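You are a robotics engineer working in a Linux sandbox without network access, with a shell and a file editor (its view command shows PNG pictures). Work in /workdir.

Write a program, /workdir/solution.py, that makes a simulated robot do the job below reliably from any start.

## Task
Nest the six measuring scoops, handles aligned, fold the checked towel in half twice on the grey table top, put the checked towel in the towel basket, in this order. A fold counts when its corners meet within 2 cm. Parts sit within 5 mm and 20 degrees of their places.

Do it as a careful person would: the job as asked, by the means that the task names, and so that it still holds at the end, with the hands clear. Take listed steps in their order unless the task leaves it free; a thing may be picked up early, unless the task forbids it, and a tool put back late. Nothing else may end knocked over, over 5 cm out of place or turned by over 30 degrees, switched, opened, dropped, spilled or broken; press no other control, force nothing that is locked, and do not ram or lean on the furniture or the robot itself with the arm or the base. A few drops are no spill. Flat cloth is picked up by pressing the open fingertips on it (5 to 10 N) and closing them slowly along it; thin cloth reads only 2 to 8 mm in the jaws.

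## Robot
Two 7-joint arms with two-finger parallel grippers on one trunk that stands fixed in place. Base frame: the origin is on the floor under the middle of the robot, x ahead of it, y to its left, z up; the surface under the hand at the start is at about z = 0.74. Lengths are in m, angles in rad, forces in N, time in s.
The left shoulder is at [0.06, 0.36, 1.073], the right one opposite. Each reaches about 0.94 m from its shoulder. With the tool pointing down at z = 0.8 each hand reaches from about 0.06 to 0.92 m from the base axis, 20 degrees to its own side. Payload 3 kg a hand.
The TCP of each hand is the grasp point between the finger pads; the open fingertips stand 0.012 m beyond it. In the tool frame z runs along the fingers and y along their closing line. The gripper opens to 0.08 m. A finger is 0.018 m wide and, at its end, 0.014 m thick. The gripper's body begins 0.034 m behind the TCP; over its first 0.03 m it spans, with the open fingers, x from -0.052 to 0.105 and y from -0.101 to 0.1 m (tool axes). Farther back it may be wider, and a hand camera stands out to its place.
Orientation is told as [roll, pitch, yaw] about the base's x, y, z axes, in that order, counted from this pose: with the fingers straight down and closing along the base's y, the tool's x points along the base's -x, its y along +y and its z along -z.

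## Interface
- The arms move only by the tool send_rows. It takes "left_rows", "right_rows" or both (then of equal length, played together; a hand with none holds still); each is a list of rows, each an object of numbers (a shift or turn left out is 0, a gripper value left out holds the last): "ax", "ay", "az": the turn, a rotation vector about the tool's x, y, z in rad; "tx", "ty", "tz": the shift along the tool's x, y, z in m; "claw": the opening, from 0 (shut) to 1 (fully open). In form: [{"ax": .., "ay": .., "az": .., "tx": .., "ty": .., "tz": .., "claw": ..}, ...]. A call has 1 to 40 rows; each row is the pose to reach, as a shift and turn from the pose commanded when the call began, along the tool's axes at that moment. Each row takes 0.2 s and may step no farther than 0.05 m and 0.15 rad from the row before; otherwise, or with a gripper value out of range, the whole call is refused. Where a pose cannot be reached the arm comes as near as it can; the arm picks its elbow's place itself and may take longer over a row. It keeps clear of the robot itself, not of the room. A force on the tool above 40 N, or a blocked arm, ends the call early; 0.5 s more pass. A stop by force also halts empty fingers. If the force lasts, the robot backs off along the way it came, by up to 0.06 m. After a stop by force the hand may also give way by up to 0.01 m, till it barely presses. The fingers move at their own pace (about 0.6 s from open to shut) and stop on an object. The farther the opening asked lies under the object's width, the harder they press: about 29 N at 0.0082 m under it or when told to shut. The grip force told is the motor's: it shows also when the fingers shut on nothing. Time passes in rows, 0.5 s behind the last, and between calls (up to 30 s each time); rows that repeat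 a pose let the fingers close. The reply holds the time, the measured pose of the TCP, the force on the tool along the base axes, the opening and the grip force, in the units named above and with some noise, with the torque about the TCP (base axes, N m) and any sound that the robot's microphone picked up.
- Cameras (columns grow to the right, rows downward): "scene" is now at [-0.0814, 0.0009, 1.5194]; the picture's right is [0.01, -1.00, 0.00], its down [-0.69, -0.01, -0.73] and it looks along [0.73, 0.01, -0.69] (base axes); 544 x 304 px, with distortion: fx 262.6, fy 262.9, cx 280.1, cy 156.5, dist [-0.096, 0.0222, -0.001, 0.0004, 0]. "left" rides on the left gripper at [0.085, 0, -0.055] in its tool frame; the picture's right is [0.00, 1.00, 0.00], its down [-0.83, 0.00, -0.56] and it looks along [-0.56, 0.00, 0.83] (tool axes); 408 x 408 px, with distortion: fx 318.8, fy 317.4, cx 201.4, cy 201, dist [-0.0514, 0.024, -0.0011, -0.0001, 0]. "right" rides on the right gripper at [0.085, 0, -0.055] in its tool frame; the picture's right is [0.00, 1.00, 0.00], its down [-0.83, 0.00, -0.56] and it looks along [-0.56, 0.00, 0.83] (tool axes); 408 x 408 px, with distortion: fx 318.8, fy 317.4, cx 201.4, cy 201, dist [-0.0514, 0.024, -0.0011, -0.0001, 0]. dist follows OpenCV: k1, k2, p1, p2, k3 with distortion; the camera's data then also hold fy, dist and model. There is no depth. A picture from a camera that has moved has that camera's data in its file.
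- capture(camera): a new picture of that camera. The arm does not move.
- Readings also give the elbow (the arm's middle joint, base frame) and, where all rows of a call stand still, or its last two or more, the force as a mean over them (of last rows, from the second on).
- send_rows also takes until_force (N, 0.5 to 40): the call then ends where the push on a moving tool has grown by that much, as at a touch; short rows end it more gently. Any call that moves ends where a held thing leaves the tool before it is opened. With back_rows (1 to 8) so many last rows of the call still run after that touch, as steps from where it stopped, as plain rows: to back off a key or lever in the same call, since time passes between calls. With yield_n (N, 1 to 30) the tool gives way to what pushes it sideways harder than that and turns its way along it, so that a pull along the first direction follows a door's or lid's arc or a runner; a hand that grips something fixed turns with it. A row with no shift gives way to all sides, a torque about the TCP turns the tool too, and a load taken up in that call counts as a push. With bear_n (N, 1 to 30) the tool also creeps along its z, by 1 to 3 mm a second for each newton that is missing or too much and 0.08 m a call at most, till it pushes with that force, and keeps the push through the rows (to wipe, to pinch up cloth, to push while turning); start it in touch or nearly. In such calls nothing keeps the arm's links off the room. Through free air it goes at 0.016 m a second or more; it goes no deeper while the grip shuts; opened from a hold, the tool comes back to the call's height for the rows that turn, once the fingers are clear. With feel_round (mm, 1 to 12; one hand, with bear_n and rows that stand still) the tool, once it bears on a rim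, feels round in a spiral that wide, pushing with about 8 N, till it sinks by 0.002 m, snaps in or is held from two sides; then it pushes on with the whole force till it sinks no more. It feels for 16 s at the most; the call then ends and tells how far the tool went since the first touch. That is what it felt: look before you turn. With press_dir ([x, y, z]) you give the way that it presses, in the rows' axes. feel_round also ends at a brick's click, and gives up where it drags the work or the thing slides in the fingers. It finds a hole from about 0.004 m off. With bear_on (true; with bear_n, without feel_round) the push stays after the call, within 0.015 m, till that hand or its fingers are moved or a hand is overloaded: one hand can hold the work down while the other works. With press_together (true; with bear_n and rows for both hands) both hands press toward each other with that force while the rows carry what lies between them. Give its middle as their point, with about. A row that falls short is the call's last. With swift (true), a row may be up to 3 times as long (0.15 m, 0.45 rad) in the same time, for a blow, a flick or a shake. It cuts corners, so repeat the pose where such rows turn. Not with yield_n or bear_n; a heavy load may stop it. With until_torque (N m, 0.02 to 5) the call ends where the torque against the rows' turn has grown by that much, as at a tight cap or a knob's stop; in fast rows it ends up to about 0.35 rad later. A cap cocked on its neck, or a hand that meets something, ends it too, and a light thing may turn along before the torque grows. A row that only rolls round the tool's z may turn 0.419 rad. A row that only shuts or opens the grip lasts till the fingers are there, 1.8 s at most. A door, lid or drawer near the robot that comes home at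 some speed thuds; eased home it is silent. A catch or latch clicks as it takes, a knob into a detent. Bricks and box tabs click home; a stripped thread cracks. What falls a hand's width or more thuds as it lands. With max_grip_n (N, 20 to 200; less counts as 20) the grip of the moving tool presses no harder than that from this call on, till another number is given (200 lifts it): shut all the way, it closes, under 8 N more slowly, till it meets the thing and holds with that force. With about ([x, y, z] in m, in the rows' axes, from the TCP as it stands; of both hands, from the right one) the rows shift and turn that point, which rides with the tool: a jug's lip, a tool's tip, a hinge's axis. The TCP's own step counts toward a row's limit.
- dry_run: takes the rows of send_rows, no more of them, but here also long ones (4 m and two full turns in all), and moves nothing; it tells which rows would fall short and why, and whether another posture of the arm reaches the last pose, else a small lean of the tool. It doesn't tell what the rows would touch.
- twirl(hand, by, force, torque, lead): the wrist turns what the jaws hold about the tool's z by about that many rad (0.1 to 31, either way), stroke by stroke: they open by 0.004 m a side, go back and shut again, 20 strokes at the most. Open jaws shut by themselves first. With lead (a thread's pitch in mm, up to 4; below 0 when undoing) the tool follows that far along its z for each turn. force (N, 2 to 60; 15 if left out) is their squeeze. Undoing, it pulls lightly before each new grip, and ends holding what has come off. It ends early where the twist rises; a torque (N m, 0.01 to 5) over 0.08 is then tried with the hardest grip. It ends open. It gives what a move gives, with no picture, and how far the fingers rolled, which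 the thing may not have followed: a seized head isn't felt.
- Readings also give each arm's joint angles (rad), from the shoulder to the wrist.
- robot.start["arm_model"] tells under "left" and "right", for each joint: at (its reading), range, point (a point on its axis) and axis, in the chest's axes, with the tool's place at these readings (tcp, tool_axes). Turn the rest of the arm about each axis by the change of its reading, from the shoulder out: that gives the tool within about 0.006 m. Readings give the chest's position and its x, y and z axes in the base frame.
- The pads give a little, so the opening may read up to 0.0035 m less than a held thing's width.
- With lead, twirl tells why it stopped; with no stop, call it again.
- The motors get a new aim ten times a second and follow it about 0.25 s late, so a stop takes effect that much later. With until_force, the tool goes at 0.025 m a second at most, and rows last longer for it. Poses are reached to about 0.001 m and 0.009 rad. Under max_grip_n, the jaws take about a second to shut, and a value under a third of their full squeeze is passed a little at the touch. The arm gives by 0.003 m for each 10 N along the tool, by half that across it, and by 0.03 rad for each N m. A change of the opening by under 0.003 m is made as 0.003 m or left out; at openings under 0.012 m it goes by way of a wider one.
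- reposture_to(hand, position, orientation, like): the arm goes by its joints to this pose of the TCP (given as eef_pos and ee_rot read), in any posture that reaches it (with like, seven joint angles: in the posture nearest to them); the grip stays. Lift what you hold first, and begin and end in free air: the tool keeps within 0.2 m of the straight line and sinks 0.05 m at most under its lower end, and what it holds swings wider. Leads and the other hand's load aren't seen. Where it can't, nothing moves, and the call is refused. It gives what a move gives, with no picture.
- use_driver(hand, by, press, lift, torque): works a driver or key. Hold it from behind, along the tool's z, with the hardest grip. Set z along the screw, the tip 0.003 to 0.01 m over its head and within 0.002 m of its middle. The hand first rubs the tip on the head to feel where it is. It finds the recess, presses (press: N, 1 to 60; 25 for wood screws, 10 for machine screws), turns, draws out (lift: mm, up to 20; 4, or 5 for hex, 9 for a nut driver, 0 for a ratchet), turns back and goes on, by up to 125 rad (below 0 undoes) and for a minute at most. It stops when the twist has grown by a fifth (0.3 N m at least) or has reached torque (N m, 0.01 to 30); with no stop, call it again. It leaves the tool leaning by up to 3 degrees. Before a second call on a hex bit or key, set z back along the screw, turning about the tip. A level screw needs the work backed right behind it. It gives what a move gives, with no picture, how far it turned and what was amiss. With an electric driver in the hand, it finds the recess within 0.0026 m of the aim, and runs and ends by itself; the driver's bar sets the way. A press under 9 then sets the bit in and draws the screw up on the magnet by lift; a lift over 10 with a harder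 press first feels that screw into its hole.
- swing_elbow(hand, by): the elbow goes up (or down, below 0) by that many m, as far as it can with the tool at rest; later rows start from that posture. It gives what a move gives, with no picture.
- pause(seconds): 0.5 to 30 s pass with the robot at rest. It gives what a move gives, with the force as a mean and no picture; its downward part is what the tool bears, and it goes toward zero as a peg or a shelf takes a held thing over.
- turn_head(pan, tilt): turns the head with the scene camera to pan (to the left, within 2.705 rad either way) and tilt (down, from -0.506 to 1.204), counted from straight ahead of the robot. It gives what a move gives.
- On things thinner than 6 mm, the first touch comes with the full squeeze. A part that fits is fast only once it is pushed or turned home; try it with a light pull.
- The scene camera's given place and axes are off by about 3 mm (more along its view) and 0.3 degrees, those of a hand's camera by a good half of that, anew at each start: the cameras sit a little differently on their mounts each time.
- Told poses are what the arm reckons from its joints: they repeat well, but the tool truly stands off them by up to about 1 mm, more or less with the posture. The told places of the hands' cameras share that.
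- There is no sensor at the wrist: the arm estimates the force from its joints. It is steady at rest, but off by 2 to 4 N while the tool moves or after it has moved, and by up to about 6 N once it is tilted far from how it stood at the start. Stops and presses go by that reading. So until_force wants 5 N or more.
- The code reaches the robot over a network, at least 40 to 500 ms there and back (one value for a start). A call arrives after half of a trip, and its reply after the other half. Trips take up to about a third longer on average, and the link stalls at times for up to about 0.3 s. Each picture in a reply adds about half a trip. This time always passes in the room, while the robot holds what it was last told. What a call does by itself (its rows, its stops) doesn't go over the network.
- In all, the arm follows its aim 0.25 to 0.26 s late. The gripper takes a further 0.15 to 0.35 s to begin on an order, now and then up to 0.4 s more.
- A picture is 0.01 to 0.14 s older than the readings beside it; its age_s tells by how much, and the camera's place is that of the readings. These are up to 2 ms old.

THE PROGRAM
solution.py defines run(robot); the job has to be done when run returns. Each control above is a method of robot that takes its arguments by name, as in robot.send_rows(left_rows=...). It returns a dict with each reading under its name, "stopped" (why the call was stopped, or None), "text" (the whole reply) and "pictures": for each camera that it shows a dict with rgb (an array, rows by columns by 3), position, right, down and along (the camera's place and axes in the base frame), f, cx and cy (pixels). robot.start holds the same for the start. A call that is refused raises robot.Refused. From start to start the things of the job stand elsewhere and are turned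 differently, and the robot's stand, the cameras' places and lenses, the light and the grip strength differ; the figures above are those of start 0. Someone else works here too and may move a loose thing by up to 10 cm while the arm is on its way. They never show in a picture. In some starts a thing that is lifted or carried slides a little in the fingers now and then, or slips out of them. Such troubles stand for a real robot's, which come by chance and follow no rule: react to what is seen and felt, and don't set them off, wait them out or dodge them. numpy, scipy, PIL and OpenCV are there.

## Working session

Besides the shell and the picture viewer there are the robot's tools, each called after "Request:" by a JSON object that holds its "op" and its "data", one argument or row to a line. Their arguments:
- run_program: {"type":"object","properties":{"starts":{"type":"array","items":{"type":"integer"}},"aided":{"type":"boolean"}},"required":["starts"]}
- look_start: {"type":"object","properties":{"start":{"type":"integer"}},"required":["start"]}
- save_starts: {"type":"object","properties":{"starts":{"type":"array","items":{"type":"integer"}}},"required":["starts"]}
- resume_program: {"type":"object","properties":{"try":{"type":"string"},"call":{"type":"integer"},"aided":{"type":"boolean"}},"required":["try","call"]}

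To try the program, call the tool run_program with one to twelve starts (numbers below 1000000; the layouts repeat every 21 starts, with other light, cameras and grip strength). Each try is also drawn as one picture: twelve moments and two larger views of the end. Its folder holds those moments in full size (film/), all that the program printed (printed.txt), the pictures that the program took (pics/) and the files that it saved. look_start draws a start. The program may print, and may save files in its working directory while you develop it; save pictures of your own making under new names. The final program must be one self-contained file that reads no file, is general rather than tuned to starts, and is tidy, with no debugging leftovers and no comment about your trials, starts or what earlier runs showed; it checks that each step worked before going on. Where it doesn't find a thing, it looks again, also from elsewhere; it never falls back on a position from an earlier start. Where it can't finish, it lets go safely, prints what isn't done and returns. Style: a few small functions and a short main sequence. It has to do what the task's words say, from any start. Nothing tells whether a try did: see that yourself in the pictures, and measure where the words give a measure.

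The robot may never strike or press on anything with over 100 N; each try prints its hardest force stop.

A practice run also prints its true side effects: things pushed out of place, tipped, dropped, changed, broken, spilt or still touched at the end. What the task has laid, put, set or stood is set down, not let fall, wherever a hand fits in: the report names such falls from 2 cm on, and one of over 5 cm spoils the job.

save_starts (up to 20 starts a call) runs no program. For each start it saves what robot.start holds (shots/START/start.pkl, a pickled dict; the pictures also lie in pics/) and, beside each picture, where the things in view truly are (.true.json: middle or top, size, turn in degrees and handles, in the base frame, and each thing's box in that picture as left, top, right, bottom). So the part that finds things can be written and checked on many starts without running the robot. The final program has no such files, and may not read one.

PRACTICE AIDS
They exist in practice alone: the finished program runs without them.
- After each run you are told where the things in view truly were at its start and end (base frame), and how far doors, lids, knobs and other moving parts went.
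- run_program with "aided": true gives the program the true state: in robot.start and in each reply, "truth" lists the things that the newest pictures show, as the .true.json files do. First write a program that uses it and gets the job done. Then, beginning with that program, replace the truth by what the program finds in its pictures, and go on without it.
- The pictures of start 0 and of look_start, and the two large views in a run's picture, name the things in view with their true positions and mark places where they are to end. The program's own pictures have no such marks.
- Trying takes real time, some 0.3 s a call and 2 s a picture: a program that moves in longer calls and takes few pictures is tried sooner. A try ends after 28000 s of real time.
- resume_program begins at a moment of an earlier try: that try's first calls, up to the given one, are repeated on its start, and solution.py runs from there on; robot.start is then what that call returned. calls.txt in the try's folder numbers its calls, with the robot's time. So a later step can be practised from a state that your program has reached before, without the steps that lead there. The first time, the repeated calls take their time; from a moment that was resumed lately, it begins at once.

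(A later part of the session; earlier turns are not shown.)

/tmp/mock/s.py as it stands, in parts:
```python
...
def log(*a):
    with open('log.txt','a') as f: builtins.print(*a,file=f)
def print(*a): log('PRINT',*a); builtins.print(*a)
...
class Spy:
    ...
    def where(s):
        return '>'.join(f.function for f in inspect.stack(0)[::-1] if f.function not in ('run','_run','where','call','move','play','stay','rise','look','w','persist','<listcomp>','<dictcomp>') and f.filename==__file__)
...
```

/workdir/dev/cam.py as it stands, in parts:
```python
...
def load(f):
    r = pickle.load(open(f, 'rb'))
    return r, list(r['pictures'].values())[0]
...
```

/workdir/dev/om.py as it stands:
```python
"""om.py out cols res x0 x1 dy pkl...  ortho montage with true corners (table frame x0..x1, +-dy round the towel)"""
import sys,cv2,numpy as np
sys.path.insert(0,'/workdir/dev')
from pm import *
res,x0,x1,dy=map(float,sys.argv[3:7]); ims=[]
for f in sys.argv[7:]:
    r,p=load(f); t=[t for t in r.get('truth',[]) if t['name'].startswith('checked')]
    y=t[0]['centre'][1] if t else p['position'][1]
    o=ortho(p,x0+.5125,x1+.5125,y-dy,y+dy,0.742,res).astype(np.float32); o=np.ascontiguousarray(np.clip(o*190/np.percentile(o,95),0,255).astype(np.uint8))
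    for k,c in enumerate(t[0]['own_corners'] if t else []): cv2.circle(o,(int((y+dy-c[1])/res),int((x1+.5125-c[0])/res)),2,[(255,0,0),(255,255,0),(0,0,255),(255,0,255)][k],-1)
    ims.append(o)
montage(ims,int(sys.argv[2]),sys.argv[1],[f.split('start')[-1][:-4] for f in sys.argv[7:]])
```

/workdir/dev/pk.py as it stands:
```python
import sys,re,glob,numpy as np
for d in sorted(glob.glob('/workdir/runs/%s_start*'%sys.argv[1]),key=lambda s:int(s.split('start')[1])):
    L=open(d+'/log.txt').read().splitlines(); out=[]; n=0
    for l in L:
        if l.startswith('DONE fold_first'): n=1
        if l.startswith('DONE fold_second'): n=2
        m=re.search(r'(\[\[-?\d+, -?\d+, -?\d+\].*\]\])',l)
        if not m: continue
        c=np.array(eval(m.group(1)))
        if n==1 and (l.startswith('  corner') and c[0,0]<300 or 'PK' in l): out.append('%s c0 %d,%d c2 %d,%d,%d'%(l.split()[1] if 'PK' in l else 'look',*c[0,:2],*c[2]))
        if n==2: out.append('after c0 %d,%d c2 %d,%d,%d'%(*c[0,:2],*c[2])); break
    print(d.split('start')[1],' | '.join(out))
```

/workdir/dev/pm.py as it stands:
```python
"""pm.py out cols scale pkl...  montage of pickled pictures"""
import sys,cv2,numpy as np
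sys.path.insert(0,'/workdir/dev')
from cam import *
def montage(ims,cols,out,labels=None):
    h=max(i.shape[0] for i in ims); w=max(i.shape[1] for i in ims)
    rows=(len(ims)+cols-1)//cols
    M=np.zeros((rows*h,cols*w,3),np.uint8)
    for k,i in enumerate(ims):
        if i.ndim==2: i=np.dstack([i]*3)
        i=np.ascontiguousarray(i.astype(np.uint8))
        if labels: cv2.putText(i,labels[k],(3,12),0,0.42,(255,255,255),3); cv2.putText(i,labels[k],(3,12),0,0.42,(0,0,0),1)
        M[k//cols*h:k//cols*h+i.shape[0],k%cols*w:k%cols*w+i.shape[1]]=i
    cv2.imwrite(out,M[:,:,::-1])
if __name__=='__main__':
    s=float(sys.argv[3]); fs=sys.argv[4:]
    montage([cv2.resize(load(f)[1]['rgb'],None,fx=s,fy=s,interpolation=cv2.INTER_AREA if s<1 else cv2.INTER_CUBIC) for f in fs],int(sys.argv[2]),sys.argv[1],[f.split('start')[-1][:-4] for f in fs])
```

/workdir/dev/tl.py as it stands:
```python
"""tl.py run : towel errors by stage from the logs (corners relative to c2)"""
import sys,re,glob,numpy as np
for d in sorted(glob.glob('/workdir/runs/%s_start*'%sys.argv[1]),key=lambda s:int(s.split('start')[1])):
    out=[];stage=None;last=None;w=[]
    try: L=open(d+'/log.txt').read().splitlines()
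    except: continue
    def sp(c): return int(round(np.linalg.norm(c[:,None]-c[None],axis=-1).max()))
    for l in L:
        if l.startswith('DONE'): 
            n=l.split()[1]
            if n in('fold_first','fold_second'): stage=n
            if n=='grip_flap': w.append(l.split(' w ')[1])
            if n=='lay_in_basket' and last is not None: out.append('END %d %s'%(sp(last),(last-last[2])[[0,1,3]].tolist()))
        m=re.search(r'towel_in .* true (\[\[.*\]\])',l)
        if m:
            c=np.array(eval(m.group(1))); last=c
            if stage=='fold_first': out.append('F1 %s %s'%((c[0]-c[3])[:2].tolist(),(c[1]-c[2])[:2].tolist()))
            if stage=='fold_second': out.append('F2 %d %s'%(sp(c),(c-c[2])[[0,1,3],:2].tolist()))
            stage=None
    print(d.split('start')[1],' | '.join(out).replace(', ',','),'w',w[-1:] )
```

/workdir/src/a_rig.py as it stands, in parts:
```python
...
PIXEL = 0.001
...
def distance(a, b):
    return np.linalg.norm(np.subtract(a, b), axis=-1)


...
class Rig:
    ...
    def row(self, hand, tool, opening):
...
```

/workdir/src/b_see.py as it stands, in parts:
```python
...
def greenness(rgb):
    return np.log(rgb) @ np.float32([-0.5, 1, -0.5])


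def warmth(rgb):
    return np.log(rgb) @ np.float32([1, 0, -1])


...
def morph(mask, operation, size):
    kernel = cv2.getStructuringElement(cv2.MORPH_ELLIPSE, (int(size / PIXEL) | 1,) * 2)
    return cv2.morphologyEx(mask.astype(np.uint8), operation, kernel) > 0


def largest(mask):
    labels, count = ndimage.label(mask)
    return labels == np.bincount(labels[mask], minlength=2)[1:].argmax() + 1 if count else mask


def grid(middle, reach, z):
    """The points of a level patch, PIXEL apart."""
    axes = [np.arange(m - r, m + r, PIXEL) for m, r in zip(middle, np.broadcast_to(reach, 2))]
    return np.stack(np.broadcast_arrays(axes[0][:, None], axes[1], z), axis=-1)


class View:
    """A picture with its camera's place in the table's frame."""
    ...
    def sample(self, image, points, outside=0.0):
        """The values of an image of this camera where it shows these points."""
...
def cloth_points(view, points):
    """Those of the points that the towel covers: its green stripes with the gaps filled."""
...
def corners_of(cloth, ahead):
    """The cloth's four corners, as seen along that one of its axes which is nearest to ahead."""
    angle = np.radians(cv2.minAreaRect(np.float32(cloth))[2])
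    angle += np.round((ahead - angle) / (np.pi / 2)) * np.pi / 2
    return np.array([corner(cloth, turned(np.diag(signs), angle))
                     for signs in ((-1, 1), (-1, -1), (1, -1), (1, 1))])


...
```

Request:
{"op": "run_program", "data": {
  "starts": [1,3,4,5,6,7,8,11,12,13,14,15],
  "aided": true
}}

```text
start 1: the program ran to its end; ended at 263 s after 107 calls; force stops 0; side effects: none; picture: runs/034_start1/film.png
truly, at the start (base frame, m): orange measuring scoop middle [0.735, 0.231, 0.769], turned 90.0 degrees; yellow measuring scoop middle [0.835, 0.226, 0.769], turned 90.0 degrees; purple measuring scoop middle [0.785, 0.308, 0.769], turned -90.0 degrees; red measuring scoop middle [0.677, 0.312, 0.769], turned -90.0 degrees; blue measuring scoop middle [0.589, 0.323, 0.768], turned -90.0 degrees; checked towel middle [0.723, -0.104, 0.741], its own corners [[0.556, 0.112, 0.741], [0.567, -0.311, 0.741], [0.883, -0.314, 0.741], [0.872, 0.11, 0.742]], 100% lying open; grey table top top [0.78, -0.11, 0.74], turned -90.0 degrees; towel basket top [0.723, -0.49, 0.744], turned -90.0 degrees; teal measuring scoop middle [0.625, 0.235, 0.769], turned 90.0 degrees; door lever middle [0.389, 0.572, 1.021], turned to -0.0 degrees (shut 0.0, open 40.0); draining tray middle [0.723, 0.265, 0.747], turned -90.0 degrees
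truly, at the end (base frame, m): orange measuring scoop middle [0.735, 0.231, 0.769], turned 90.0 degrees; checked towel middle [0.713, -0.483, 0.748], its own corners [[0.608, -0.403, 0.747], [0.614, -0.416, 0.749], [0.614, -0.417, 0.75], [0.611, -0.413, 0.745]], 27% lying open; towel basket top [0.723, -0.49, 0.744], turned -90.0 degrees; teal measuring scoop middle [0.625, 0.235, 0.769], turned 90.0 degrees; draining tray middle [0.723, 0.265, 0.747], turned -90.0 degrees; towel basket middle [0.723, -0.49, 0.76], turned -90.0 degrees
truly, parts that move: door lever turns from 0 (shut) to 40 (open) degrees: -0 at the start, -0 to -0 on the way, -0 at the end

start 3: the program ran to its end; ended at 249 s after 107 calls; force stops 0; side effects: none; picture: runs/034_start3/film.png
truly, at the start (base frame, m): orange measuring scoop middle [0.735, 0.281, 0.769], turned 90.0 degrees; yellow measuring scoop middle [0.835, 0.276, 0.769], turned 90.0 degrees; purple measuring scoop middle [0.785, 0.358, 0.769], turned -90.0 degrees; red measuring scoop middle [0.677, 0.362, 0.769], turned -90.0 degrees; blue measuring scoop middle [0.589, 0.373, 0.768], turned -90.0 degrees; checked towel middle [0.726, -0.04, 0.741], its own corners [[0.548, 0.167, 0.741], [0.581, -0.255, 0.741], [0.897, -0.241, 0.741], [0.864, 0.181, 0.742]], 100% lying open; grey table top top [0.78, -0.06, 0.74], turned -90.0 degrees; towel basket top [0.723, -0.44, 0.744], turned -90.0 degrees; teal measuring scoop middle [0.625, 0.285, 0.769], turned 90.0 degrees; door lever middle [0.389, 0.622, 1.021], turned to -0.0 degrees (shut 0.0, open 40.0); draining tray middle [0.723, 0.315, 0.747], turned -90.0 degrees
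truly, at the end (base frame, m): orange measuring scoop middle [0.735, 0.281, 0.769], turned 90.0 degrees; red measuring scoop middle [0.677, 0.362, 0.769], turned -90.0 degrees; checked towel middle [0.726, -0.441, 0.749], its own corners [[0.614, -0.373, 0.749], [0.629, -0.381, 0.749], [0.625, -0.381, 0.751], [0.624, -0.369, 0.745]], 27% lying open; towel basket top [0.723, -0.44, 0.744], turned -90.0 degrees; teal measuring scoop middle [0.625, 0.285, 0.769], turned 90.0 degrees; draining tray middle [0.723, 0.315, 0.747], turned -90.0 degrees; towel basket middle [0.723, -0.44, 0.76], turned -90.0 degrees
truly, parts that move: door lever turns from 0 (shut) to 40 (open) degrees: -0 at the start, -0 to -0 on the way, -0 at the end

start 4: the program ran to its end; ended at 247 s after 109 calls; force stops 0; side effects: none; picture: runs/034_start4/film.png
truly, at the start (base frame, m): orange measuring scoop middle [0.735, 0.231, 0.769], turned 90.0 degrees; yellow measuring scoop middle [0.835, 0.226, 0.769], turned 90.0 degrees; purple measuring scoop middle [0.785, 0.308, 0.769], turned -90.0 degrees; red measuring scoop middle [0.677, 0.312, 0.769], turned -90.0 degrees; blue measuring scoop middle [0.589, 0.323, 0.768], turned -90.0 degrees; checked towel middle [0.704, -0.132, 0.741], its own corners [[0.529, 0.077, 0.741], [0.556, -0.345, 0.741], [0.872, -0.335, 0.741], [0.845, 0.087, 0.742]], 100% lying open; grey table top top [0.78, -0.11, 0.74], turned -90.0 degrees; towel basket top [0.723, -0.49, 0.744], turned -90.0 degrees; door lever middle [0.389, 0.572, 1.021], turned to -0.0 degrees (shut 0.0, open 40.0); teal measuring scoop middle [0.625, 0.235, 0.769], turned 90.0 degrees; draining tray middle [0.723, 0.265, 0.747], turned -90.0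 degrees
truly, at the end (base frame, m): orange measuring scoop middle [0.735, 0.231, 0.769], turned 90.0 degrees; checked towel middle [0.719, -0.486, 0.749], its own corners [[0.612, -0.406, 0.747], [0.631, -0.413, 0.749], [0.629, -0.411, 0.75], [0.616, -0.412, 0.745]], 26% lying open; towel basket top [0.723, -0.49, 0.744], turned -90.0 degrees; teal measuring scoop middle [0.625, 0.235, 0.769], turned 90.0 degrees; draining tray middle [0.723, 0.265, 0.747], turned -90.0 degrees; towel basket middle [0.723, -0.49, 0.76], turned -90.0 degrees
truly, parts that move: door lever turns from 0 (shut) to 40 (open) degrees: -0 at the start, -0 to -0 on the way, -0 at the end

start 5: the program ran to its end; ended at 259 s after 107 calls; force stops 0; side effects: none; picture: runs/034_start5/film.png
truly, at the start (base frame, m): orange measuring scoop middle [0.735, 0.281, 0.769], turned 90.0 degrees; yellow measuring scoop middle [0.835, 0.276, 0.769], turned 90.0 degrees; purple measuring scoop middle [0.785, 0.358, 0.769], turned -90.0 degrees; red measuring scoop middle [0.677, 0.362, 0.769], turned -90.0 degrees; blue measuring scoop middle [0.589, 0.373, 0.768], turned -90.0 degrees; checked towel middle [0.777, -0.064, 0.741], its own corners [[0.618, 0.157, 0.741], [0.614, -0.266, 0.741], [0.93, -0.279, 0.741], [0.933, 0.145, 0.742]], 100% lying open; grey table top top [0.78, -0.06, 0.74], turned -90.0 degrees; towel basket top [0.723, -0.44, 0.744], turned -90.0 degrees; door lever middle [0.389, 0.622, 1.021], turned to -0.0 degrees (shut 0.0, open 40.0); teal measuring scoop middle [0.625, 0.285, 0.769], turned 90.0 degrees; draining tray middle [0.723, 0.315, 0.747], turned -90.0 degrees
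truly, at the end (base frame, m): orange measuring scoop middle [0.735, 0.281, 0.769], turned 90.0 degrees; red measuring scoop middle [0.677, 0.362, 0.769], turned -90.0 degrees; checked towel middle [0.72, -0.43, 0.749], its own corners [[0.613, -0.355, 0.747], [0.623, -0.36, 0.749], [0.62, -0.362, 0.75], [0.621, -0.36, 0.745]], 26% lying open; towel basket top [0.723, -0.44, 0.744], turned -90.0 degrees; teal measuring scoop middle [0.625, 0.285, 0.769], turned 90.0 degrees; draining tray middle [0.723, 0.315, 0.747], turned -90.0 degrees; towel basket middle [0.723, -0.44, 0.76], turned -90.0 degrees
truly, parts that move: door lever turns from 0 (shut) to 40 (open) degrees: -0 at the start, -0 to -0 on the way, -0 at the end

start 6: the program ran to its end; ended at 259 s after 107 calls; force stops 0; side effects: none; picture: runs/034_start6/film.png
truly, at the start (base frame, m): orange measuring scoop middle [0.735, 0.331, 0.769], turned 90.0 degrees; yellow measuring scoop middle [0.835, 0.326, 0.769], turned 90.0 degrees; purple measuring scoop middle [0.785, 0.408, 0.769], turned -90.0 degrees; red measuring scoop middle [0.677, 0.412, 0.769], turned -90.0 degrees; blue measuring scoop middle [0.589, 0.423, 0.768], turned -90.0 degrees; checked towel middle [0.699, -0.012, 0.741], its own corners [[0.515, 0.189, 0.741], [0.561, -0.232, 0.741], [0.876, -0.207, 0.741], [0.83, 0.213, 0.742]], 100% lying open; grey table top top [0.78, -0.01, 0.74], turned -90.0 degrees; towel basket top [0.723, -0.39, 0.744], turned -90.0 degrees; door lever middle [0.389, 0.672, 1.021], turned to -0.0 degrees (shut 0.0, open 40.0); teal measuring scoop middle [0.625, 0.335, 0.769], turned 90.0 degrees; draining tray middle [0.723, 0.365, 0.747], turned -90.0 degrees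; door middle [0.1, 0.672, 0.999], turned to 0.0 degrees (shut 0.0, open 100.0)
truly, at the end (base frame, m): orange measuring scoop middle [0.735, 0.331, 0.769], turned 90.0 degrees; checked towel middle [0.726, -0.389, 0.748], its own corners [[0.614, -0.313, 0.745], [0.645, -0.318, 0.749], [0.641, -0.319, 0.751], [0.621, -0.311, 0.745]], 28% lying open; towel basket top [0.723, -0.39, 0.744], turned -90.0 degrees; teal measuring scoop middle [0.625, 0.335, 0.769], turned 90.0 degrees; draining tray middle [0.723, 0.365, 0.747], turned -90.0 degrees; towel basket middle [0.723, -0.39, 0.76], turned -90.0 degrees
truly, parts that move: door lever turns from 0 (shut) to 40 (open) degrees: -0 at the start, -0 to -0 on the way, -0 at the end; door turns from 0 (shut) to 100 (open) degrees: 0 at the start, 0 to 0 on the way, 0 at the end

start 7: the program ran to its end; ended at 226 s after 106 calls; force stops 0; side effects: none; picture: runs/034_start7/film.png
truly, at the start (base frame, m): orange measuring scoop middle [0.735, 0.381, 0.769], turned 90.0 degrees; yellow measuring scoop middle [0.835, 0.377, 0.769], turned 90.0 degrees; purple measuring scoop middle [0.785, 0.458, 0.769], turned -90.0 degrees; red measuring scoop middle [0.677, 0.462, 0.769], turned -90.0 degrees; blue measuring scoop middle [0.589, 0.473, 0.768], turned -90.0 degrees; checked towel middle [0.706, 0.058, 0.741], its own corners [[0.524, 0.261, 0.741], [0.566, -0.16, 0.741], [0.881, -0.139, 0.741], [0.839, 0.282, 0.742]], 100% lying open; grey table top top [0.78, 0.04, 0.74], turned -90.0 degrees; towel basket top [0.723, -0.34, 0.744], turned -90.0 degrees; teal measuring scoop middle [0.625, 0.386, 0.769], turned 90.0 degrees; towel basket middle [0.723, -0.34, 0.76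], turned -90.0 degrees; door lever middle [0.389, 0.722, 1.021], turned to -0.0 degrees (shut 0.0, open 40.0); draining tray middle [0.723, 0.415, 0.747], turned -90.0 degrees
truly, at the end (base frame, m): orange measuring scoop middle [0.735, 0.381, 0.769], turned 90.0 degrees; yellow measuring scoop middle [0.835, 0.377, 0.769], turned 90.0 degrees; checked towel middle [0.604, 0.059, 0.745], its own corners [[0.484, 0.11, 0.739], [0.491, 0.107, 0.743], [0.487, 0.107, 0.744], [0.493, 0.106, 0.739]], 26% lying open; grey table top top [0.78, 0.04, 0.74], turned -90.0 degrees; teal measuring scoop middle [0.625, 0.386, 0.769], turned 90.0 degrees; draining tray middle [0.723, 0.415, 0.747], turned -90.0 degrees
truly, parts that move: door lever turns from 0 (shut) to 40 (open) degrees: -0 at the start, -0 to -0 on the way, -0 at the end
not done: the towel will not lie at the table's edge

start 8: the program ran to its end; ended at 225 s after 109 calls; force stops 0; side effects: none; picture: runs/034_start8/film.png
truly, at the start (base frame, m): orange measuring scoop middle [0.735, 0.381, 0.769], turned 90.0 degrees; yellow measuring scoop middle [0.835, 0.377, 0.769], turned 90.0 degrees; purple measuring scoop middle [0.785, 0.458, 0.769], turned -90.0 degrees; red measuring scoop middle [0.677, 0.462, 0.769], turned -90.0 degrees; blue measuring scoop middle [0.589, 0.473, 0.768], turned -90.0 degrees; checked towel middle [0.767, 0.025, 0.741], its own corners [[0.6, 0.241, 0.741], [0.611, -0.182, 0.741], [0.927, -0.184, 0.741], [0.916, 0.239, 0.742]], 100% lying open; grey table top top [0.78, 0.04, 0.74], turned -90.0 degrees; towel basket top [0.723, -0.34, 0.744], turned -90.0 degrees; towel basket middle [0.723, -0.34, 0.76], turned -90.0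 degrees; door lever middle [0.389, 0.722, 1.021], turned to -0.0 degrees (shut 0.0, open 40.0); teal measuring scoop middle [0.625, 0.386, 0.769], turned 90.0 degrees; draining tray middle [0.723, 0.415, 0.747], turned -90.0 degrees
truly, at the end (base frame, m): orange measuring scoop middle [0.735, 0.381, 0.769], turned 90.0 degrees; checked towel middle [0.721, -0.33, 0.748], its own corners [[0.611, -0.256, 0.746], [0.624, -0.266, 0.749], [0.62, -0.27, 0.75], [0.62, -0.258, 0.745]], 27% lying open; towel basket top [0.723, -0.34, 0.744], turned -90.0 degrees; teal measuring scoop middle [0.625, 0.386, 0.769], turned 90.0 degrees; draining tray middle [0.723, 0.415, 0.747], turned -90.0 degrees; towel basket middle [0.723, -0.34, 0.76], turned -90.0 degrees
truly, parts that move: door lever turns from 0 (shut) to 40 (open) degrees: -0 at the start, -0 to -0 on the way, -0 at the end

start 11: the program ran to its end; ended at 251 s after 107 calls; force stops 0; side effects: none; picture: runs/034_start11/film.png
truly, at the start (base frame, m): orange measuring scoop middle [0.735, 0.231, 0.769], turned 90.0 degrees; yellow measuring scoop middle [0.835, 0.226, 0.769], turned 90.0 degrees; purple measuring scoop middle [0.785, 0.308, 0.769], turned -90.0 degrees; red measuring scoop middle [0.677, 0.312, 0.769], turned -90.0 degrees; blue measuring scoop middle [0.589, 0.323, 0.768], turned -90.0 degrees; checked towel middle [0.709, -0.113, 0.741], its own corners [[0.544, 0.104, 0.741], [0.551, -0.319, 0.741], [0.868, -0.324, 0.741], [0.86, 0.099, 0.742]], 100% lying open; grey table top top [0.78, -0.11, 0.74], turned -90.0 degrees; towel basket top [0.723, -0.49, 0.744], turned -90.0 degrees; teal measuring scoop middle [0.625, 0.235, 0.769], turned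 90.0 degrees; door lever middle [0.389, 0.572, 1.021], turned to -0.0 degrees (shut 0.0, open 40.0); draining tray middle [0.723, 0.265, 0.747], turned -90.0 degrees
truly, at the end (base frame, m): orange measuring scoop middle [0.735, 0.231, 0.769], turned 90.0 degrees; checked towel middle [0.72, -0.479, 0.748], its own corners [[0.607, -0.409, 0.746], [0.626, -0.413, 0.75], [0.623, -0.418, 0.75], [0.618, -0.411, 0.745]], 27% lying open; towel basket top [0.723, -0.49, 0.744], turned -90.0 degrees; teal measuring scoop middle [0.625, 0.235, 0.769], turned 90.0 degrees; draining tray middle [0.723, 0.265, 0.747], turned -90.0 degrees; towel basket middle [0.723, -0.49, 0.76], turned -90.0 degrees
truly, parts that move: door lever turns from 0 (shut) to 40 (open) degrees: -0 at the start, -0 to -0 on the way, -0 at the end

start 12: the program ran to its end; ended at 254 s after 109 calls; force stops 0; side effects: none; picture: runs/034_start12/film.png
truly, at the start (base frame, m): orange measuring scoop middle [0.735, 0.231, 0.769], turned 90.0 degrees; yellow measuring scoop middle [0.835, 0.226, 0.769], turned 90.0 degrees; purple measuring scoop middle [0.785, 0.308, 0.769], turned -90.0 degrees; red measuring scoop middle [0.677, 0.312, 0.769], turned -90.0 degrees; blue measuring scoop middle [0.589, 0.323, 0.768], turned -90.0 degrees; checked towel middle [0.718, -0.133, 0.741], its own corners [[0.541, 0.075, 0.741], [0.572, -0.348, 0.741], [0.888, -0.335, 0.741], [0.857, 0.087, 0.742]], 100% lying open; grey table top top [0.78, -0.11, 0.74], turned -90.0 degrees; towel basket top [0.723, -0.49, 0.744], turned -90.0 degrees; door lever middle [0.389, 0.572, 1.021], turned to -0.0 degrees (shut 0.0, open 40.0); teal measuring scoop middle [0.625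, 0.235, 0.769], turned 90.0 degrees; draining tray middle [0.723, 0.265, 0.747], turned -90.0 degrees; door middle [0.1, 0.572, 0.999], turned to 0.0 degrees (shut 0.0, open 100.0)
truly, at the end (base frame, m): orange measuring scoop middle [0.735, 0.231, 0.769], turned 90.0 degrees; checked towel middle [0.737, -0.5, 0.755], its own corners [[0.617, -0.418, 0.753], [0.626, -0.42, 0.752], [0.63, -0.419, 0.752], [0.774, -0.469, 0.746]], 25% lying open; towel basket top [0.723, -0.49, 0.744], turned -90.0 degrees; teal measuring scoop middle [0.625, 0.235, 0.769], turned 90.0 degrees; draining tray middle [0.723, 0.265, 0.747], turned -90.0 degrees; towel basket middle [0.723, -0.49, 0.76], turned -90.0 degrees
truly, parts that move: door lever turns from 0 (shut) to 40 (open) degrees: -0 at the start, -0 to -0 on the way, -0 at the end; door turns from 0 (shut) to 100 (open) degrees: 0 at the start, 0 to 0 on the way, 0 at the end

start 13: the program ran to its end; ended at 248 s after 107 calls; force stops 0; side effects: none; picture: runs/034_start13/film.png
truly, at the start (base frame, m): orange measuring scoop middle [0.735, 0.281, 0.769], turned 90.0 degrees; yellow measuring scoop middle [0.835, 0.277, 0.769], turned 90.0 degrees; purple measuring scoop middle [0.785, 0.358, 0.769], turned -90.0 degrees; red measuring scoop middle [0.677, 0.362, 0.769], turned -90.0 degrees; blue measuring scoop middle [0.589, 0.373, 0.768], turned -90.0 degrees; checked towel middle [0.713, -0.083, 0.741], its own corners [[0.537, 0.126, 0.741], [0.566, -0.297, 0.741], [0.882, -0.285, 0.741], [0.853, 0.137, 0.742]], 100% lying open; grey table top top [0.78, -0.06, 0.74], turned -90.0 degrees; towel basket top [0.723, -0.44, 0.744], turned -90.0 degrees; teal measuring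 scoop middle [0.625, 0.286, 0.769], turned 90.0 degrees; draining tray middle [0.723, 0.315, 0.747], turned -90.0 degrees; door lever middle [0.389, 0.622, 1.021], turned to -0.0 degrees (shut 0.0, open 40.0)
truly, at the end (base frame, m): orange measuring scoop middle [0.735, 0.281, 0.769], turned 90.0 degrees; checked towel middle [0.722, -0.425, 0.75], its own corners [[0.609, -0.364, 0.746], [0.622, -0.365, 0.748], [0.617, -0.366, 0.75], [0.618, -0.362, 0.745]], 26% lying open; towel basket top [0.723, -0.44, 0.744], turned -90.0 degrees; teal measuring scoop middle [0.625, 0.286, 0.769], turned 90.0 degrees; draining tray middle [0.723, 0.315, 0.747], turned -90.0 degrees; towel basket middle [0.723, -0.44, 0.76], turned -90.0 degrees
truly, parts that move: door lever turns from 0 (shut) to 40 (open) degrees: -0 at the start, -0 to -0 on the way, -0 at the end

start 14: the program ran to its end; ended at 258 s after 107 calls; force stops 0; side effects: none; picture: runs/034_start14/film.png
truly, at the start (base frame, m): orange measuring scoop middle [0.735, 0.281, 0.769], turned 90.0 degrees; yellow measuring scoop middle [0.835, 0.276, 0.769], turned 90.0 degrees; purple measuring scoop middle [0.785, 0.358, 0.769], turned -90.0 degrees; red measuring scoop middle [0.677, 0.362, 0.769], turned -90.0 degrees; blue measuring scoop middle [0.589, 0.373, 0.768], turned -90.0 degrees; checked towel middle [0.716, -0.063, 0.741], its own corners [[0.54, 0.145, 0.741], [0.57, -0.277, 0.741], [0.886, -0.265, 0.741], [0.856, 0.157, 0.742]], 100% lying open; grey table top top [0.78, -0.06, 0.74], turned -90.0 degrees; towel basket top [0.723, -0.44, 0.744], turned -90.0 degrees; door lever middle [0.389, 0.622, 1.021], turned to -0.0 degrees (shut 0.0,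 open 40.0); teal measuring scoop middle [0.625, 0.285, 0.769], turned 90.0 degrees; draining tray middle [0.723, 0.315, 0.747], turned -90.0 degrees; towel basket middle [0.723, -0.44, 0.76], turned -90.0 degrees
truly, at the end (base frame, m): orange measuring scoop middle [0.735, 0.281, 0.769], turned 90.0 degrees; checked towel middle [0.716, -0.431, 0.748], its own corners [[0.608, -0.358, 0.746], [0.621, -0.361, 0.749], [0.619, -0.363, 0.75], [0.616, -0.358, 0.745]], 26% lying open; towel basket top [0.723, -0.44, 0.744], turned -90.0 degrees; teal measuring scoop middle [0.625, 0.285, 0.769], turned 90.0 degrees; draining tray middle [0.723, 0.315, 0.747], turned -90.0 degrees; towel basket middle [0.723, -0.44, 0.76], turned -90.0 degrees
truly, parts that move: door lever turns from 0 (shut) to 40 (open) degrees: -0 at the start, -0 to -0 on the way, -0 at the end

start 15: the program ran to its end; ended at 246 s after 107 calls; force stops 0; side effects: none; picture: runs/034_start15/film.png
truly, at the start (base frame, m): orange measuring scoop middle [0.735, 0.281, 0.769], turned 90.0 degrees; yellow measuring scoop middle [0.835, 0.277, 0.769], turned 90.0 degrees; purple measuring scoop middle [0.785, 0.358, 0.769], turned -90.0 degrees; red measuring scoop middle [0.677, 0.362, 0.769], turned -90.0 degrees; blue measuring scoop middle [0.589, 0.373, 0.768], turned -90.0 degrees; checked towel middle [0.733, -0.043, 0.741], its own corners [[0.551, 0.16, 0.741], [0.592, -0.261, 0.741], [0.908, -0.24, 0.741], [0.867, 0.181, 0.742]], 100% lying open; grey table top top [0.78, -0.06, 0.74], turned -90.0 degrees; towel basket top [0.723, -0.44, 0.744], turned -90.0 degrees; teal measuring scoop middle [0.625, 0.286, 0.769], turned 90.0 degrees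; door lever middle [0.389, 0.622, 1.021], turned to -0.0 degrees (shut 0.0, open 40.0); draining tray middle [0.723, 0.315, 0.747], turned -90.0 degrees
truly, at the end (base frame, m): orange measuring scoop middle [0.735, 0.281, 0.769], turned 90.0 degrees; checked towel middle [0.725, -0.434, 0.749], its own corners [[0.618, -0.362, 0.746], [0.63, -0.363, 0.749], [0.624, -0.363, 0.75], [0.629, -0.357, 0.745]], 27% lying open; towel basket top [0.723, -0.44, 0.744], turned -90.0 degrees; teal measuring scoop middle [0.625, 0.286, 0.769], turned 90.0 degrees; draining tray middle [0.723, 0.315, 0.747], turned -90.0 degrees; towel basket middle [0.723, -0.44, 0.76], turned -90.0 degrees
truly, parts that move: door lever turns from 0 (shut) to 40 (open) degrees: -0 at the start, -0 to -0 on the way, -0 at the end
```

```bash
cd /workdir; python3 dev/tl.py 034 | sed 's/ w .*//'; cat > dev/pk2.py <<'EOF'
"""corners relative to c2 in the grip direction's axes: (along the diagonal inward, across)"""
import sys,re,glob,numpy as np
AZ=eval(sys.argv[2])
for d in sorted(glob.glob('/workdir/runs/%s_start*'%sys.argv[1]),key=lambda s:int(s.split('start')[1])):
    n=int(d.split('start')[1]); az=AZ[n%len(AZ)]; out=[]
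    for l in open(d+'/log.txt').read().splitlines():
        m=re.match(r'    PK (\w+) \d+ tip (\[.*?\]) c (\[\[.*\]\]) spread (\d+) w (.*)',l)
        if not m: continue
        tag=m.group(1); tip=np.array(eval(m.group(2))); c=np.array(eval(m.group(3)))
        if tag=='before': out.append('x%s z%s'%(c[:,0].tolist(),c[:,2].tolist()))
        elif tag in('gripped','hanging','down'): out.append('%s %s'%(tag[0],np.linalg.norm(c-tip,axis=1).round().astype(int).tolist())+(' w%.1f'%(1000*float(m.group(5))) if tag!='down' else ''))
        elif tag=='up': out.append('up z%s s%s'%(c[:,2].tolist(),m.group(4)))
    print(n,'v',n%len(AZ),' | '.join(out).replace(', ',','))
EOF
python3 dev/pk2.py 034 "[-0.645,-0.4,-0.5]"; grep PK runs/034_start12/log.txt | cut -c1-150; tail -7 runs/034_start7/log.txt | sed 's/, /,/g' | cut -c1-180; grep NOTE runs/034_*/log.txt | cut -c1-200 | head
```

```text
1 F1 [12,4] [-3,8] | F2 12 [[2,-8],[-1,1],[-2,3]] | END 16 [[-6,14,-3],[0,1,-1],[-3,4,-5]]
3 F1 [0,8] [0,10] | F2 11 [[6,-5],[-4,0],[-2,-3]] | END 17 [[-11,8,-2],[4,0,-2],[-1,12,-6]]
4 F1 [6,5] [0,8] | F2 17 [[14,-1],[-3,1],[8,5]] | END 20 [[-17,5,-3],[2,-2,-1],[-13,-1,-5]]
5 F1 [8,6] [4,12] | F2 11 [[0,-7],[-4,-4],[-7,1]] | END 11 [[-7,7,-3],[3,2,-1],[1,2,-5]]
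6 F1 [-2,9] [0,13] | F2 32 [[25,2],[-7,-2],[15,1]] | END 32 [[-27,6,-6],[4,1,-2],[-20,8,-6]]
7 F1 [6,6] [0,11] | F2 9 [[2,-5],[-3,-1],[-5,1]]
8 F1 [6,9] [4,14] | F2 12 [[3,-11],[-5,-5],[-6,-6]] | END 17 [[-9,14,-4],[4,4,-1],[0,12,-5]]
11 F1 [6,10] [7,15] | F2 14 [[9,-8],[-5,-6],[-1,-1]] | END 20 [[-16,9,-4],[3,5,0],[-5,7,-5]]
12 F1 [18,2] [-2,5] | F2 20 [[8,0],[1,1],[6,19]] | END 165 [[-13,1,1],[-4,-1,0],[144,-50,-6]]
13 F1 [2,7] [2,12] | F2 9 [[3,-3],[-4,-1],[-5,0]] | END 13 [[-8,2,-4],[5,1,-2],[1,4,-5]]
14 F1 [6,7] [2,11] | F2 10 [[6,-4],[-2,-1],[-2,2]] | END 14 [[-11,5,-4],[2,2,-1],[-3,5,-5]]
15 F1 [-4,11] [0,13] | F2 13 [[2,4],[-6,1],[-10,0]] | END 12 [[-6,1,-4],[6,0,-1],[5,6,-5]]
1 v 1 x[-33,-28,-29,-26] z[-7,-3,-2,-8] | g [32,27,30,22] w4.3 | h [32,27,29,23] w4.1 | d [33,27,30,24] | up z[7,9,10,5] s16
3 v 0 x[-26,-17,-22,-19] z[-5,1,1,-4] | g [22,13,18,12] w3.9 | h [24,13,19,15] w3.6 | d [24,13,18,14] | up z[10,9,11,5] s16
4 v 1 x[-33,-16,-19,-26] z[-4,3,5,-5] | g [31,18,22,22] w4.3 | h [32,19,23,24] w3.9 | d [33,18,23,22] | up z[7,9,11,5] s20
5 v 2 x[-31,-27,-30,-23] z[-5,-1,-2,-5] | g [32,28,30,20] w4.3 | h [32,27,29,21] w4.3 | d [33,27,29,20] | up z[7,9,10,5] s10
6 v 0 x[-28,1,-6,-19] z[-9,5,6,-5] | g [27,10,8,15] w3.7 | h [25,10,7,15] w3.2 | d [23,10,6,15] | up z[5,12,16,5] s32
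7 v 1 
8 v 2 x[-32,-23,-27,-23] z[-5,2,1,-4] | g [33,24,25,22] w4.4 | h [32,21,24,22] w4.1 | d [33,23,25,23] | up z[6,9,10,5] s18
11 v 2 x[-35,-22,-26,-25] z[-10,0,0,-7] | g [33,21,23,20] w4.8 | h [36,21,24,22] w4.3 | d [35,20,24,22] | up z[6,10,10,5] s21
12 v 0 x[-27,-22,-20,-24] z[-7,-1,1,-10] | g [24,19,19,30] w3.9 | h [27,21,21,288] w3.3 | d [26,20,21,129] | up z[23,19,19,6] s162
13 v 1 x[-32,-25,-29,-24] z[-6,-1,0,-5] | g [33,27,33,22] w4.6 | h [32,26,31,23] w4.4 | d [33,26,31,23] | up z[6,8,10,5] s12
14 v 2 x[-34,-27,-28,-26] z[-13,-4,-3,-10] | g [33,26,28,22] w4.5 | h [33,25,26,23] w4.2 | d [32,25,27,22] | up z[6,9,10,5] s13
15 v 0 x[-24,-17,-22,-12] z[-3,2,2,-1] | g [19,15,22,11] w3.9 | h [18,14,20,12] w3.6 | d [19,14,21,12] | up z[7,9,10,5] s12
    PK before 21 tip [-21, -39, 53] c [[-27, -43, -7], [-22, -44, -1], [-20, -42, 1], [-24, -63, -10]] spread 24 w 0.0798
    PK under 22 tip [4, -60, 4] c [[-27, -43, -7], [-22, -44, -1], [-20, -42, 1], [-24, -63, -10]] spread 24 w 0.0798
    PK risen 23 tip [8, -61, 36] c [[-27, -45, 15], [-21, -45, 14], [-19, -43, 16], [-26, -63, -7]] spread 31 w 0.0798
    PK gripped 24 tip [-6, -51, 9] c [[-26, -46, 21], [-21, -46, 20], [-19, -44, 21], [-29, -61, -7]] spread 34 w 0.0039
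    PK hanging 25 tip [22, -73, 293] c [[19, -81, 319], [22, -78, 313], [24, -77, 314], [3, 25, 23]] spread 315 w 0.0033
    PK down 26 tip [138, -436, 19] c [[131, -440, 44], [135, -438, 39], [137, -436, 40], [262, -470, 6]] spread 140 w 0.0036
    PK up 27 tip [125, -426, 68] c [[109, -419, 23], [116, -421, 19], [120, -420, 19], [262, -469, 6]] spread 162 w 0.0435
  flat 18 t=172 towel_in [[214,173],[10,109],[46,-46],[247,12]] [165,215,159,209] true [[9,110,3],[16,108,5],[13,107,6],[18,106,1]] top 0.78
  flat 19 t=183 towel_in [[173,168],[-63,108],[1,-50],[203,7]] [164,243,171,210] true [[-32,108,-4],[-26,105,1],[-29,104,3],[-23,103,-3]] top 0.781
  flat 20 t=193 towel_in [[202,162],[-7,107],[24,-50],[228,0]] [164,216,160,210] true [[-5,110,3],[2,107,5],[-2,106,6],[4,105,1]] top 0.78
  flat 21 t=203 towel_in [[173,170],[-45,111],[-1,-46],[201,8]] [164,225,163,209] true [[-32,113,-4],[-26,110,1],[-29,109,2],[-23,108,-3]] top 0.78
  flat 22 t=213 towel_in [[185,167],[-26,111],[9,-48],[211,4]] [165,218,163,209] true [[-22,112,1],[-15,109,4],[-18,108,6],[-13,107,0]] top 0.778
  flat 23 t=223 towel_in [[178,169],[-52,95],[5,-49],[207,7]] [164,241,155,209] true [[-28,110,-1],[-21,107,3],[-25,107,4],[-19,106,-1]] top 0.777
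PRINT not done: the towel will not lie at the table's edge
```

```bash
cd /workdir; python3 dev/pk.py 034; F=""; for s in 4 6 12 13; do n=$(grep -A1 'DONE fold_second' runs/034_start$s/log.txt | grep flat | awk '{print $2}'); F="$F $(ls runs/034_start$s/v${n}_*)"; done; python3 dev/om.py /tmp/b.png 4 0.0008 -0.02 0.27 0.13 $F; grep -m4 '  corner' runs/034_start12/log.txt runs/034_start1/log.txt | sed 's/, /,/g'|cut -c1-170; python3 dev/pm.py /tmp/a.png 3 1 runs/034_start7/v19* runs/034_start7/v21* runs/034_start7/v23*
```

```text
1 look c0 210,-132 c2 122,-118,86 | after c0 212,-132 c2 210,-124,6
3 look c0 214,-78 c2 122,-78,83 | after c0 215,-78 c2 209,-73,6
4 look c0 212,-143 c2 121,-120,87 | after c0 224,-138 c2 210,-137,6
5 look c0 212,-82 c2 121,-76,90 | after c0 213,-82 c2 213,-75,5
6 look c0 217,-101 c2 120,-75,87 | after c0 238,-96 c2 213,-98,6
7 look c0 212,-88 c2 121,-75,88 | after c0 214,-88 c2 212,-83,6
8 look c0 215,-88 c2 120,-76,86 | after c0 216,-88 c2 213,-77,6
11 look c0 213,-143 c2 121,-109,87 | after c0 220,-141 c2 211,-133,6
12 look c0 206,-134 c2 123,-116,85 | after c0 215,-132 c2 207,-132,4
13 look c0 213,-84 c2 122,-83,86 | after c0 213,-84 c2 210,-81,6
14 look c0 215,-98 c2 119,-79,85 | after c0 218,-98 c2 212,-94,5
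15 look c0 216,-82 c2 120,-79,84 | after c0 218,-81 c2 216,-85,5
runs/034_start12/log.txt:  corner 8 left [-17,108] expected [-12,112] [[-13,112,-4],[-15,-311,-2],[300,-322,1],[302,101,2]]
runs/034_start12/log.txt:  corner 9 right [-19,-310] expected [-13,-309] [[-13,112,-4],[-15,-311,-2],[300,-322,1],[302,101,2]]
runs/034_start12/log.txt:  corner 10 left [186,94] expected [197,97] [[125,103,89],[125,-310,96],[200,-325,1],[188,98,2]]
runs/034_start12/log.txt:  corner 11 right [194,-326] expected [197,-325] [[125,103,89],[124,-310,96],[200,-325,1],[188,98,2]]
runs/034_start1/log.txt:  corner 7 left [-15,105] expected [-13,108] [[-13,110,-4],[-15,-312,-2],[300,-325,1],[302,98,2]]
runs/034_start1/log.txt:  corner 8 right [-16,-314] expected [-12,-307] [[-13,110,-4],[-15,-312,-2],[300,-325,1],[302,98,2]]
runs/034_start1/log.txt:  corner 9 left [187,93] expected [197,90] [[124,102,89],[123,-315,94],[200,-326,1],[188,97,2]]
runs/034_start1/log.txt:  corner 10 right [194,-328] expected [197,-326] [[124,102,89],[123,-315,94],[200,-326,1],[188,97,2]]
```

View /tmp/b.png

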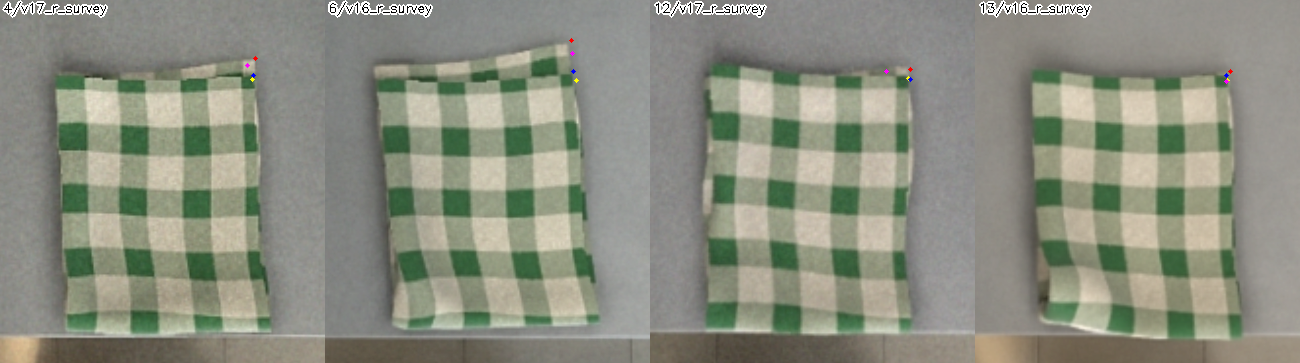

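View /tmp/a.png

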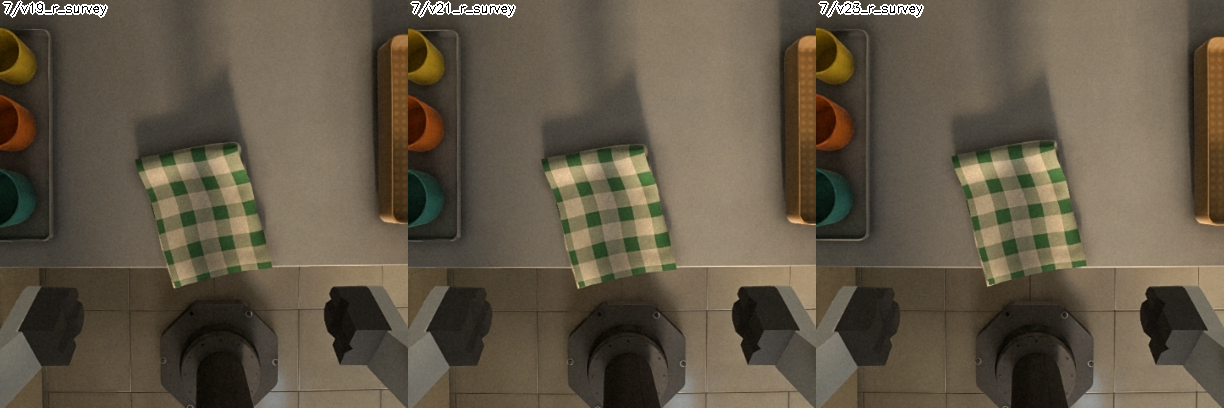

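```bash
cd /workdir; sed -n 1,40p dev/ev.py; cat > /tmp/t.py <<'EOF'
import sys,pickle,glob,numpy as np,cv2
exec(open('/workdir/src/a_rig.py').read()+open('/workdir/src/b_see.py').read())
ims=[]
for f in sorted(glob.glob('/workdir/runs/034_start7/v19*')+glob.glob('/workdir/runs/034_start7/v23*')):
    r=pickle.load(open(f,'rb')); v=View(r['pictures']['right'],r['origin']); v.rgb/=r['grey']['right']
    pts=grid((0.0,0.08),(0.12,0.12),0.002)
    g=v.sample(greenness(v.rgb),pts); b=v.sample(v.rgb[...,1],pts); w=v.sample(warmth(v.rgb),pts)
    c=cloth_points(v,pts); m=np.zeros(g.shape); m[np.round((c[:,0]+0.12)/PIXEL).astype(int),np.round((c[:,1]+0.04)/PIXEL).astype(int)]=255
    ims.append(np.hstack([np.clip(x,0,255)[::-1,::-1] for x in (g*1000+100,b*1.5,w*300+128,m)]))
    print(np.percentile(b,[5,25,50,75,95]), r['grey'])
cv2.imwrite('/tmp/a.png',np.vstack(ims).astype(np.uint8))
EOF
python3 /tmp/t.py
```

```text
import sys,glob,time
sys.path.insert(0,'/workdir/dev')
from pm import montage
import pickle
exec(open('/workdir/src/a_rig.py').read()+open('/workdir/src/b_see.py').read())
np.set_printoptions(precision=4,suppress=True,linewidth=170)
O=np.array([0.5125,0,0.74])
def mm(c): return np.round(np.array(c)*1000).astype(int).tolist()
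def ld(f,grey=None,O=O):
    r=pickle.load(open(glob.glob(f)[0],'rb')); p=list(r['pictures'].values())[0]
    v=View(p,O); v.g=v.table_grey() if grey is None else grey; v.rgb/=v.g
    return v,{t['name'].split()[0]:t for t in r.get('truth',[])}
def strue(T,s):
    t=T.get(s.name)
    if t is None: return None
    a=np.radians(t['yaw']); return np.r_[t['centre'][:2]-O[:2]-(s.handle_end-s.radius)/2*heading(a),t['foot_top_z'][1]-0.74,a]
def serr(at,tr): return '(%.1f %.1f %.1f %.1f)'%(*(1000*(at-tr)[:3]),np.degrees(wrapped(at[3]-tr[3])))
[ 29.0785965   57.59833527  78.47009659  99.99423218 138.58233871] {'right': array([1.1137843, 1.       , 0.8421209], dtype=float32), 'left': array([0.9868947, 1.       , 0.9109813], dtype=float32)}
[ 33.60604057  63.99738312  86.63227844 110.46074867 152.63086395] {'right': array([1.1137843, 1.       , 0.8421209], dtype=float32), 'left': array([0.9868947, 1.       , 0.9109813], dtype=float32)}
```

View /tmp/a.png

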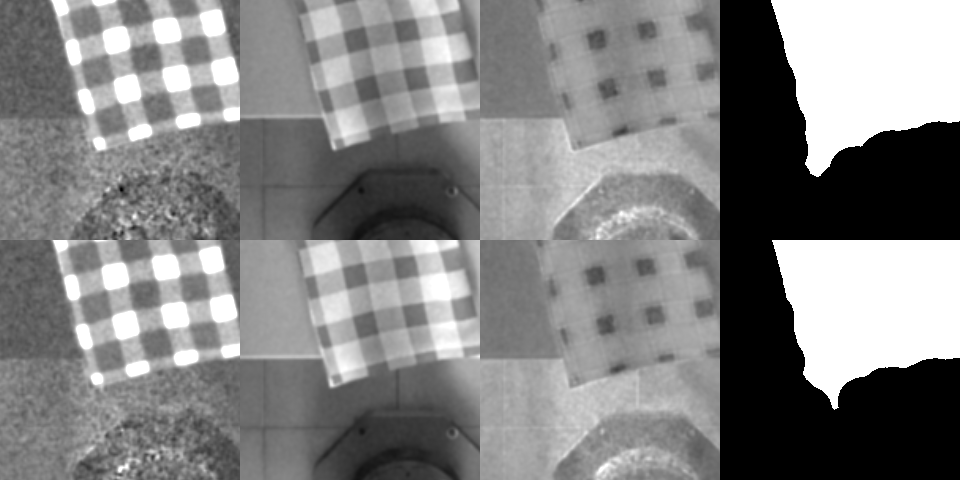

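```bash
cd /workdir; cat > dev/e21.py <<'EOF'
import sys,pickle,glob,re,numpy as np,cv2
exec(open('/workdir/src/a_rig.py').read()+open('/workdir/src/b_see.py').read())
def cp(view, points, prop, wt, thr=0.058):
    green, warm = (view.sample(colour(view.rgb), points) for colour in (greenness, warmth))
    green = np.where((warm > -0.35) & (warm < 0.42), green, 0)
    checks = morph(green > 0.2, cv2.MORPH_OPEN, 0.005)
    if wt:
        b = view.sample(view.rgb[...,1], points)
        green = green*np.minimum(1, b/(wt*ndimage.maximum_filter(b, 65)+1))
    stripes = morph(ndimage.uniform_filter(green, 3) > thr, cv2.MORPH_OPEN, 0.005)
    stripes &= morph(checks, cv2.MORPH_DILATE, 0.062)
    if prop: stripes = ndimage.binary_propagation(checks, mask=stripes|checks)
    return points[largest(morph(stripes, cv2.MORPH_CLOSE, 0.045))][:, :2]
VAR=[(0,0),(1,0),(0,0.65),(1,0.65)]
E={}
files=[f for run in sys.argv[1:] for f in sorted(glob.glob('/workdir/runs/%s_start*/v*_r_survey.pkl'%run))]
for f in files:
    r=pickle.load(open(f,'rb')); t=[t for t in r.get('truth',[]) if t['name'].startswith('checked')]
    if not t or r['origin'][0]==0 or 'own_corners' not in t[0]: continue
    c=np.array(t[0]['own_corners'])-[0.5125,0,0.74]
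    if c[:,0].min()>0.0 or abs(t[0]['centre'][1]-r['pictures']['right']['position'][1])>0.08: continue
    v=View(r['pictures']['right'],np.array([0.5125,0,0.74])); v.rgb/=r['grey']['right']
    pts=grid((0.22, v.place[1]), (0.29, 0.32), 0.002); row=[]
    for var in VAR:
        cl=cp(v,pts,*var); k=corners_of(cl,0.0)
        d=distance(k[:,None],c[None,:,:2]); near=c[:,0].argmin(); j=d[:,near].argmin()
        row.append(k[j]-c[near,:2])
    E[f]=np.array(row)*1000
A=np.array(list(E.values())); print(len(A))
for i,var in enumerate(VAR): print(var,'x',np.percentile(A[:,i,0],[0,2,10,50,90,98,100]).round(1),'y',np.percentile(A[:,i,1],[0,2,10,50,90,98,100]).round(1))
for f,e in E.items():
    if np.abs(e[:,0]).max()>7: print(f[14:],e.round().astype(int).tolist())
EOF
time python3 dev/e21.py 029 033 034
```

```text
111
(0, 0) x [-28.8 -11.2  -2.5   0.5   5.5   7.5   8.6] y [-14.7  -5.   -2.8   0.6   4.8   7.5   9.6]
(1, 0) x [-3.8 -3.4 -2.5  0.5  5.5  7.5  8.6] y [-6.  -4.4 -2.8  0.6  4.8  7.5  9.6]
(0, 0.65) x [-3.4 -2.8 -1.6  1.1  5.5  7.5  8.6] y [-6.  -4.5 -2.8  0.5  4.5  6.6  9. ]
(1, 0.65) x [-3.4 -2.8 -1.6  1.1  5.5  7.5  8.6] y [-6.  -4.5 -2.8  0.5  4.5  6.6  9. ]
029_start53/v29_r_survey.pkl [[8, 1], [8, 1], [8, 1], [8, 1]]
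029_start55/v27_r_survey.pkl [[7, 1], [7, 1], [7, 2], [7, 2]]
033_start2/v07_r_survey.pkl [[7, 0], [7, 0], [7, 0], [7, 0]]
033_start2/v21_r_survey.pkl [[9, -2], [9, -2], [9, -2], [9, -2]]
034_start7/v19_r_survey.pkl [[-29, 1], [-2, 1], [0, -1], [0, -1]]
034_start7/v21_r_survey.pkl [[-12, -2], [-3, 1], [0, -2], [0, -2]]
034_start7/v23_r_survey.pkl [[-23, -15], [-2, 1], [1, -1], [1, -1]]
real	0m58.971s
user	1m0.118s
sys	0m5.171s
```

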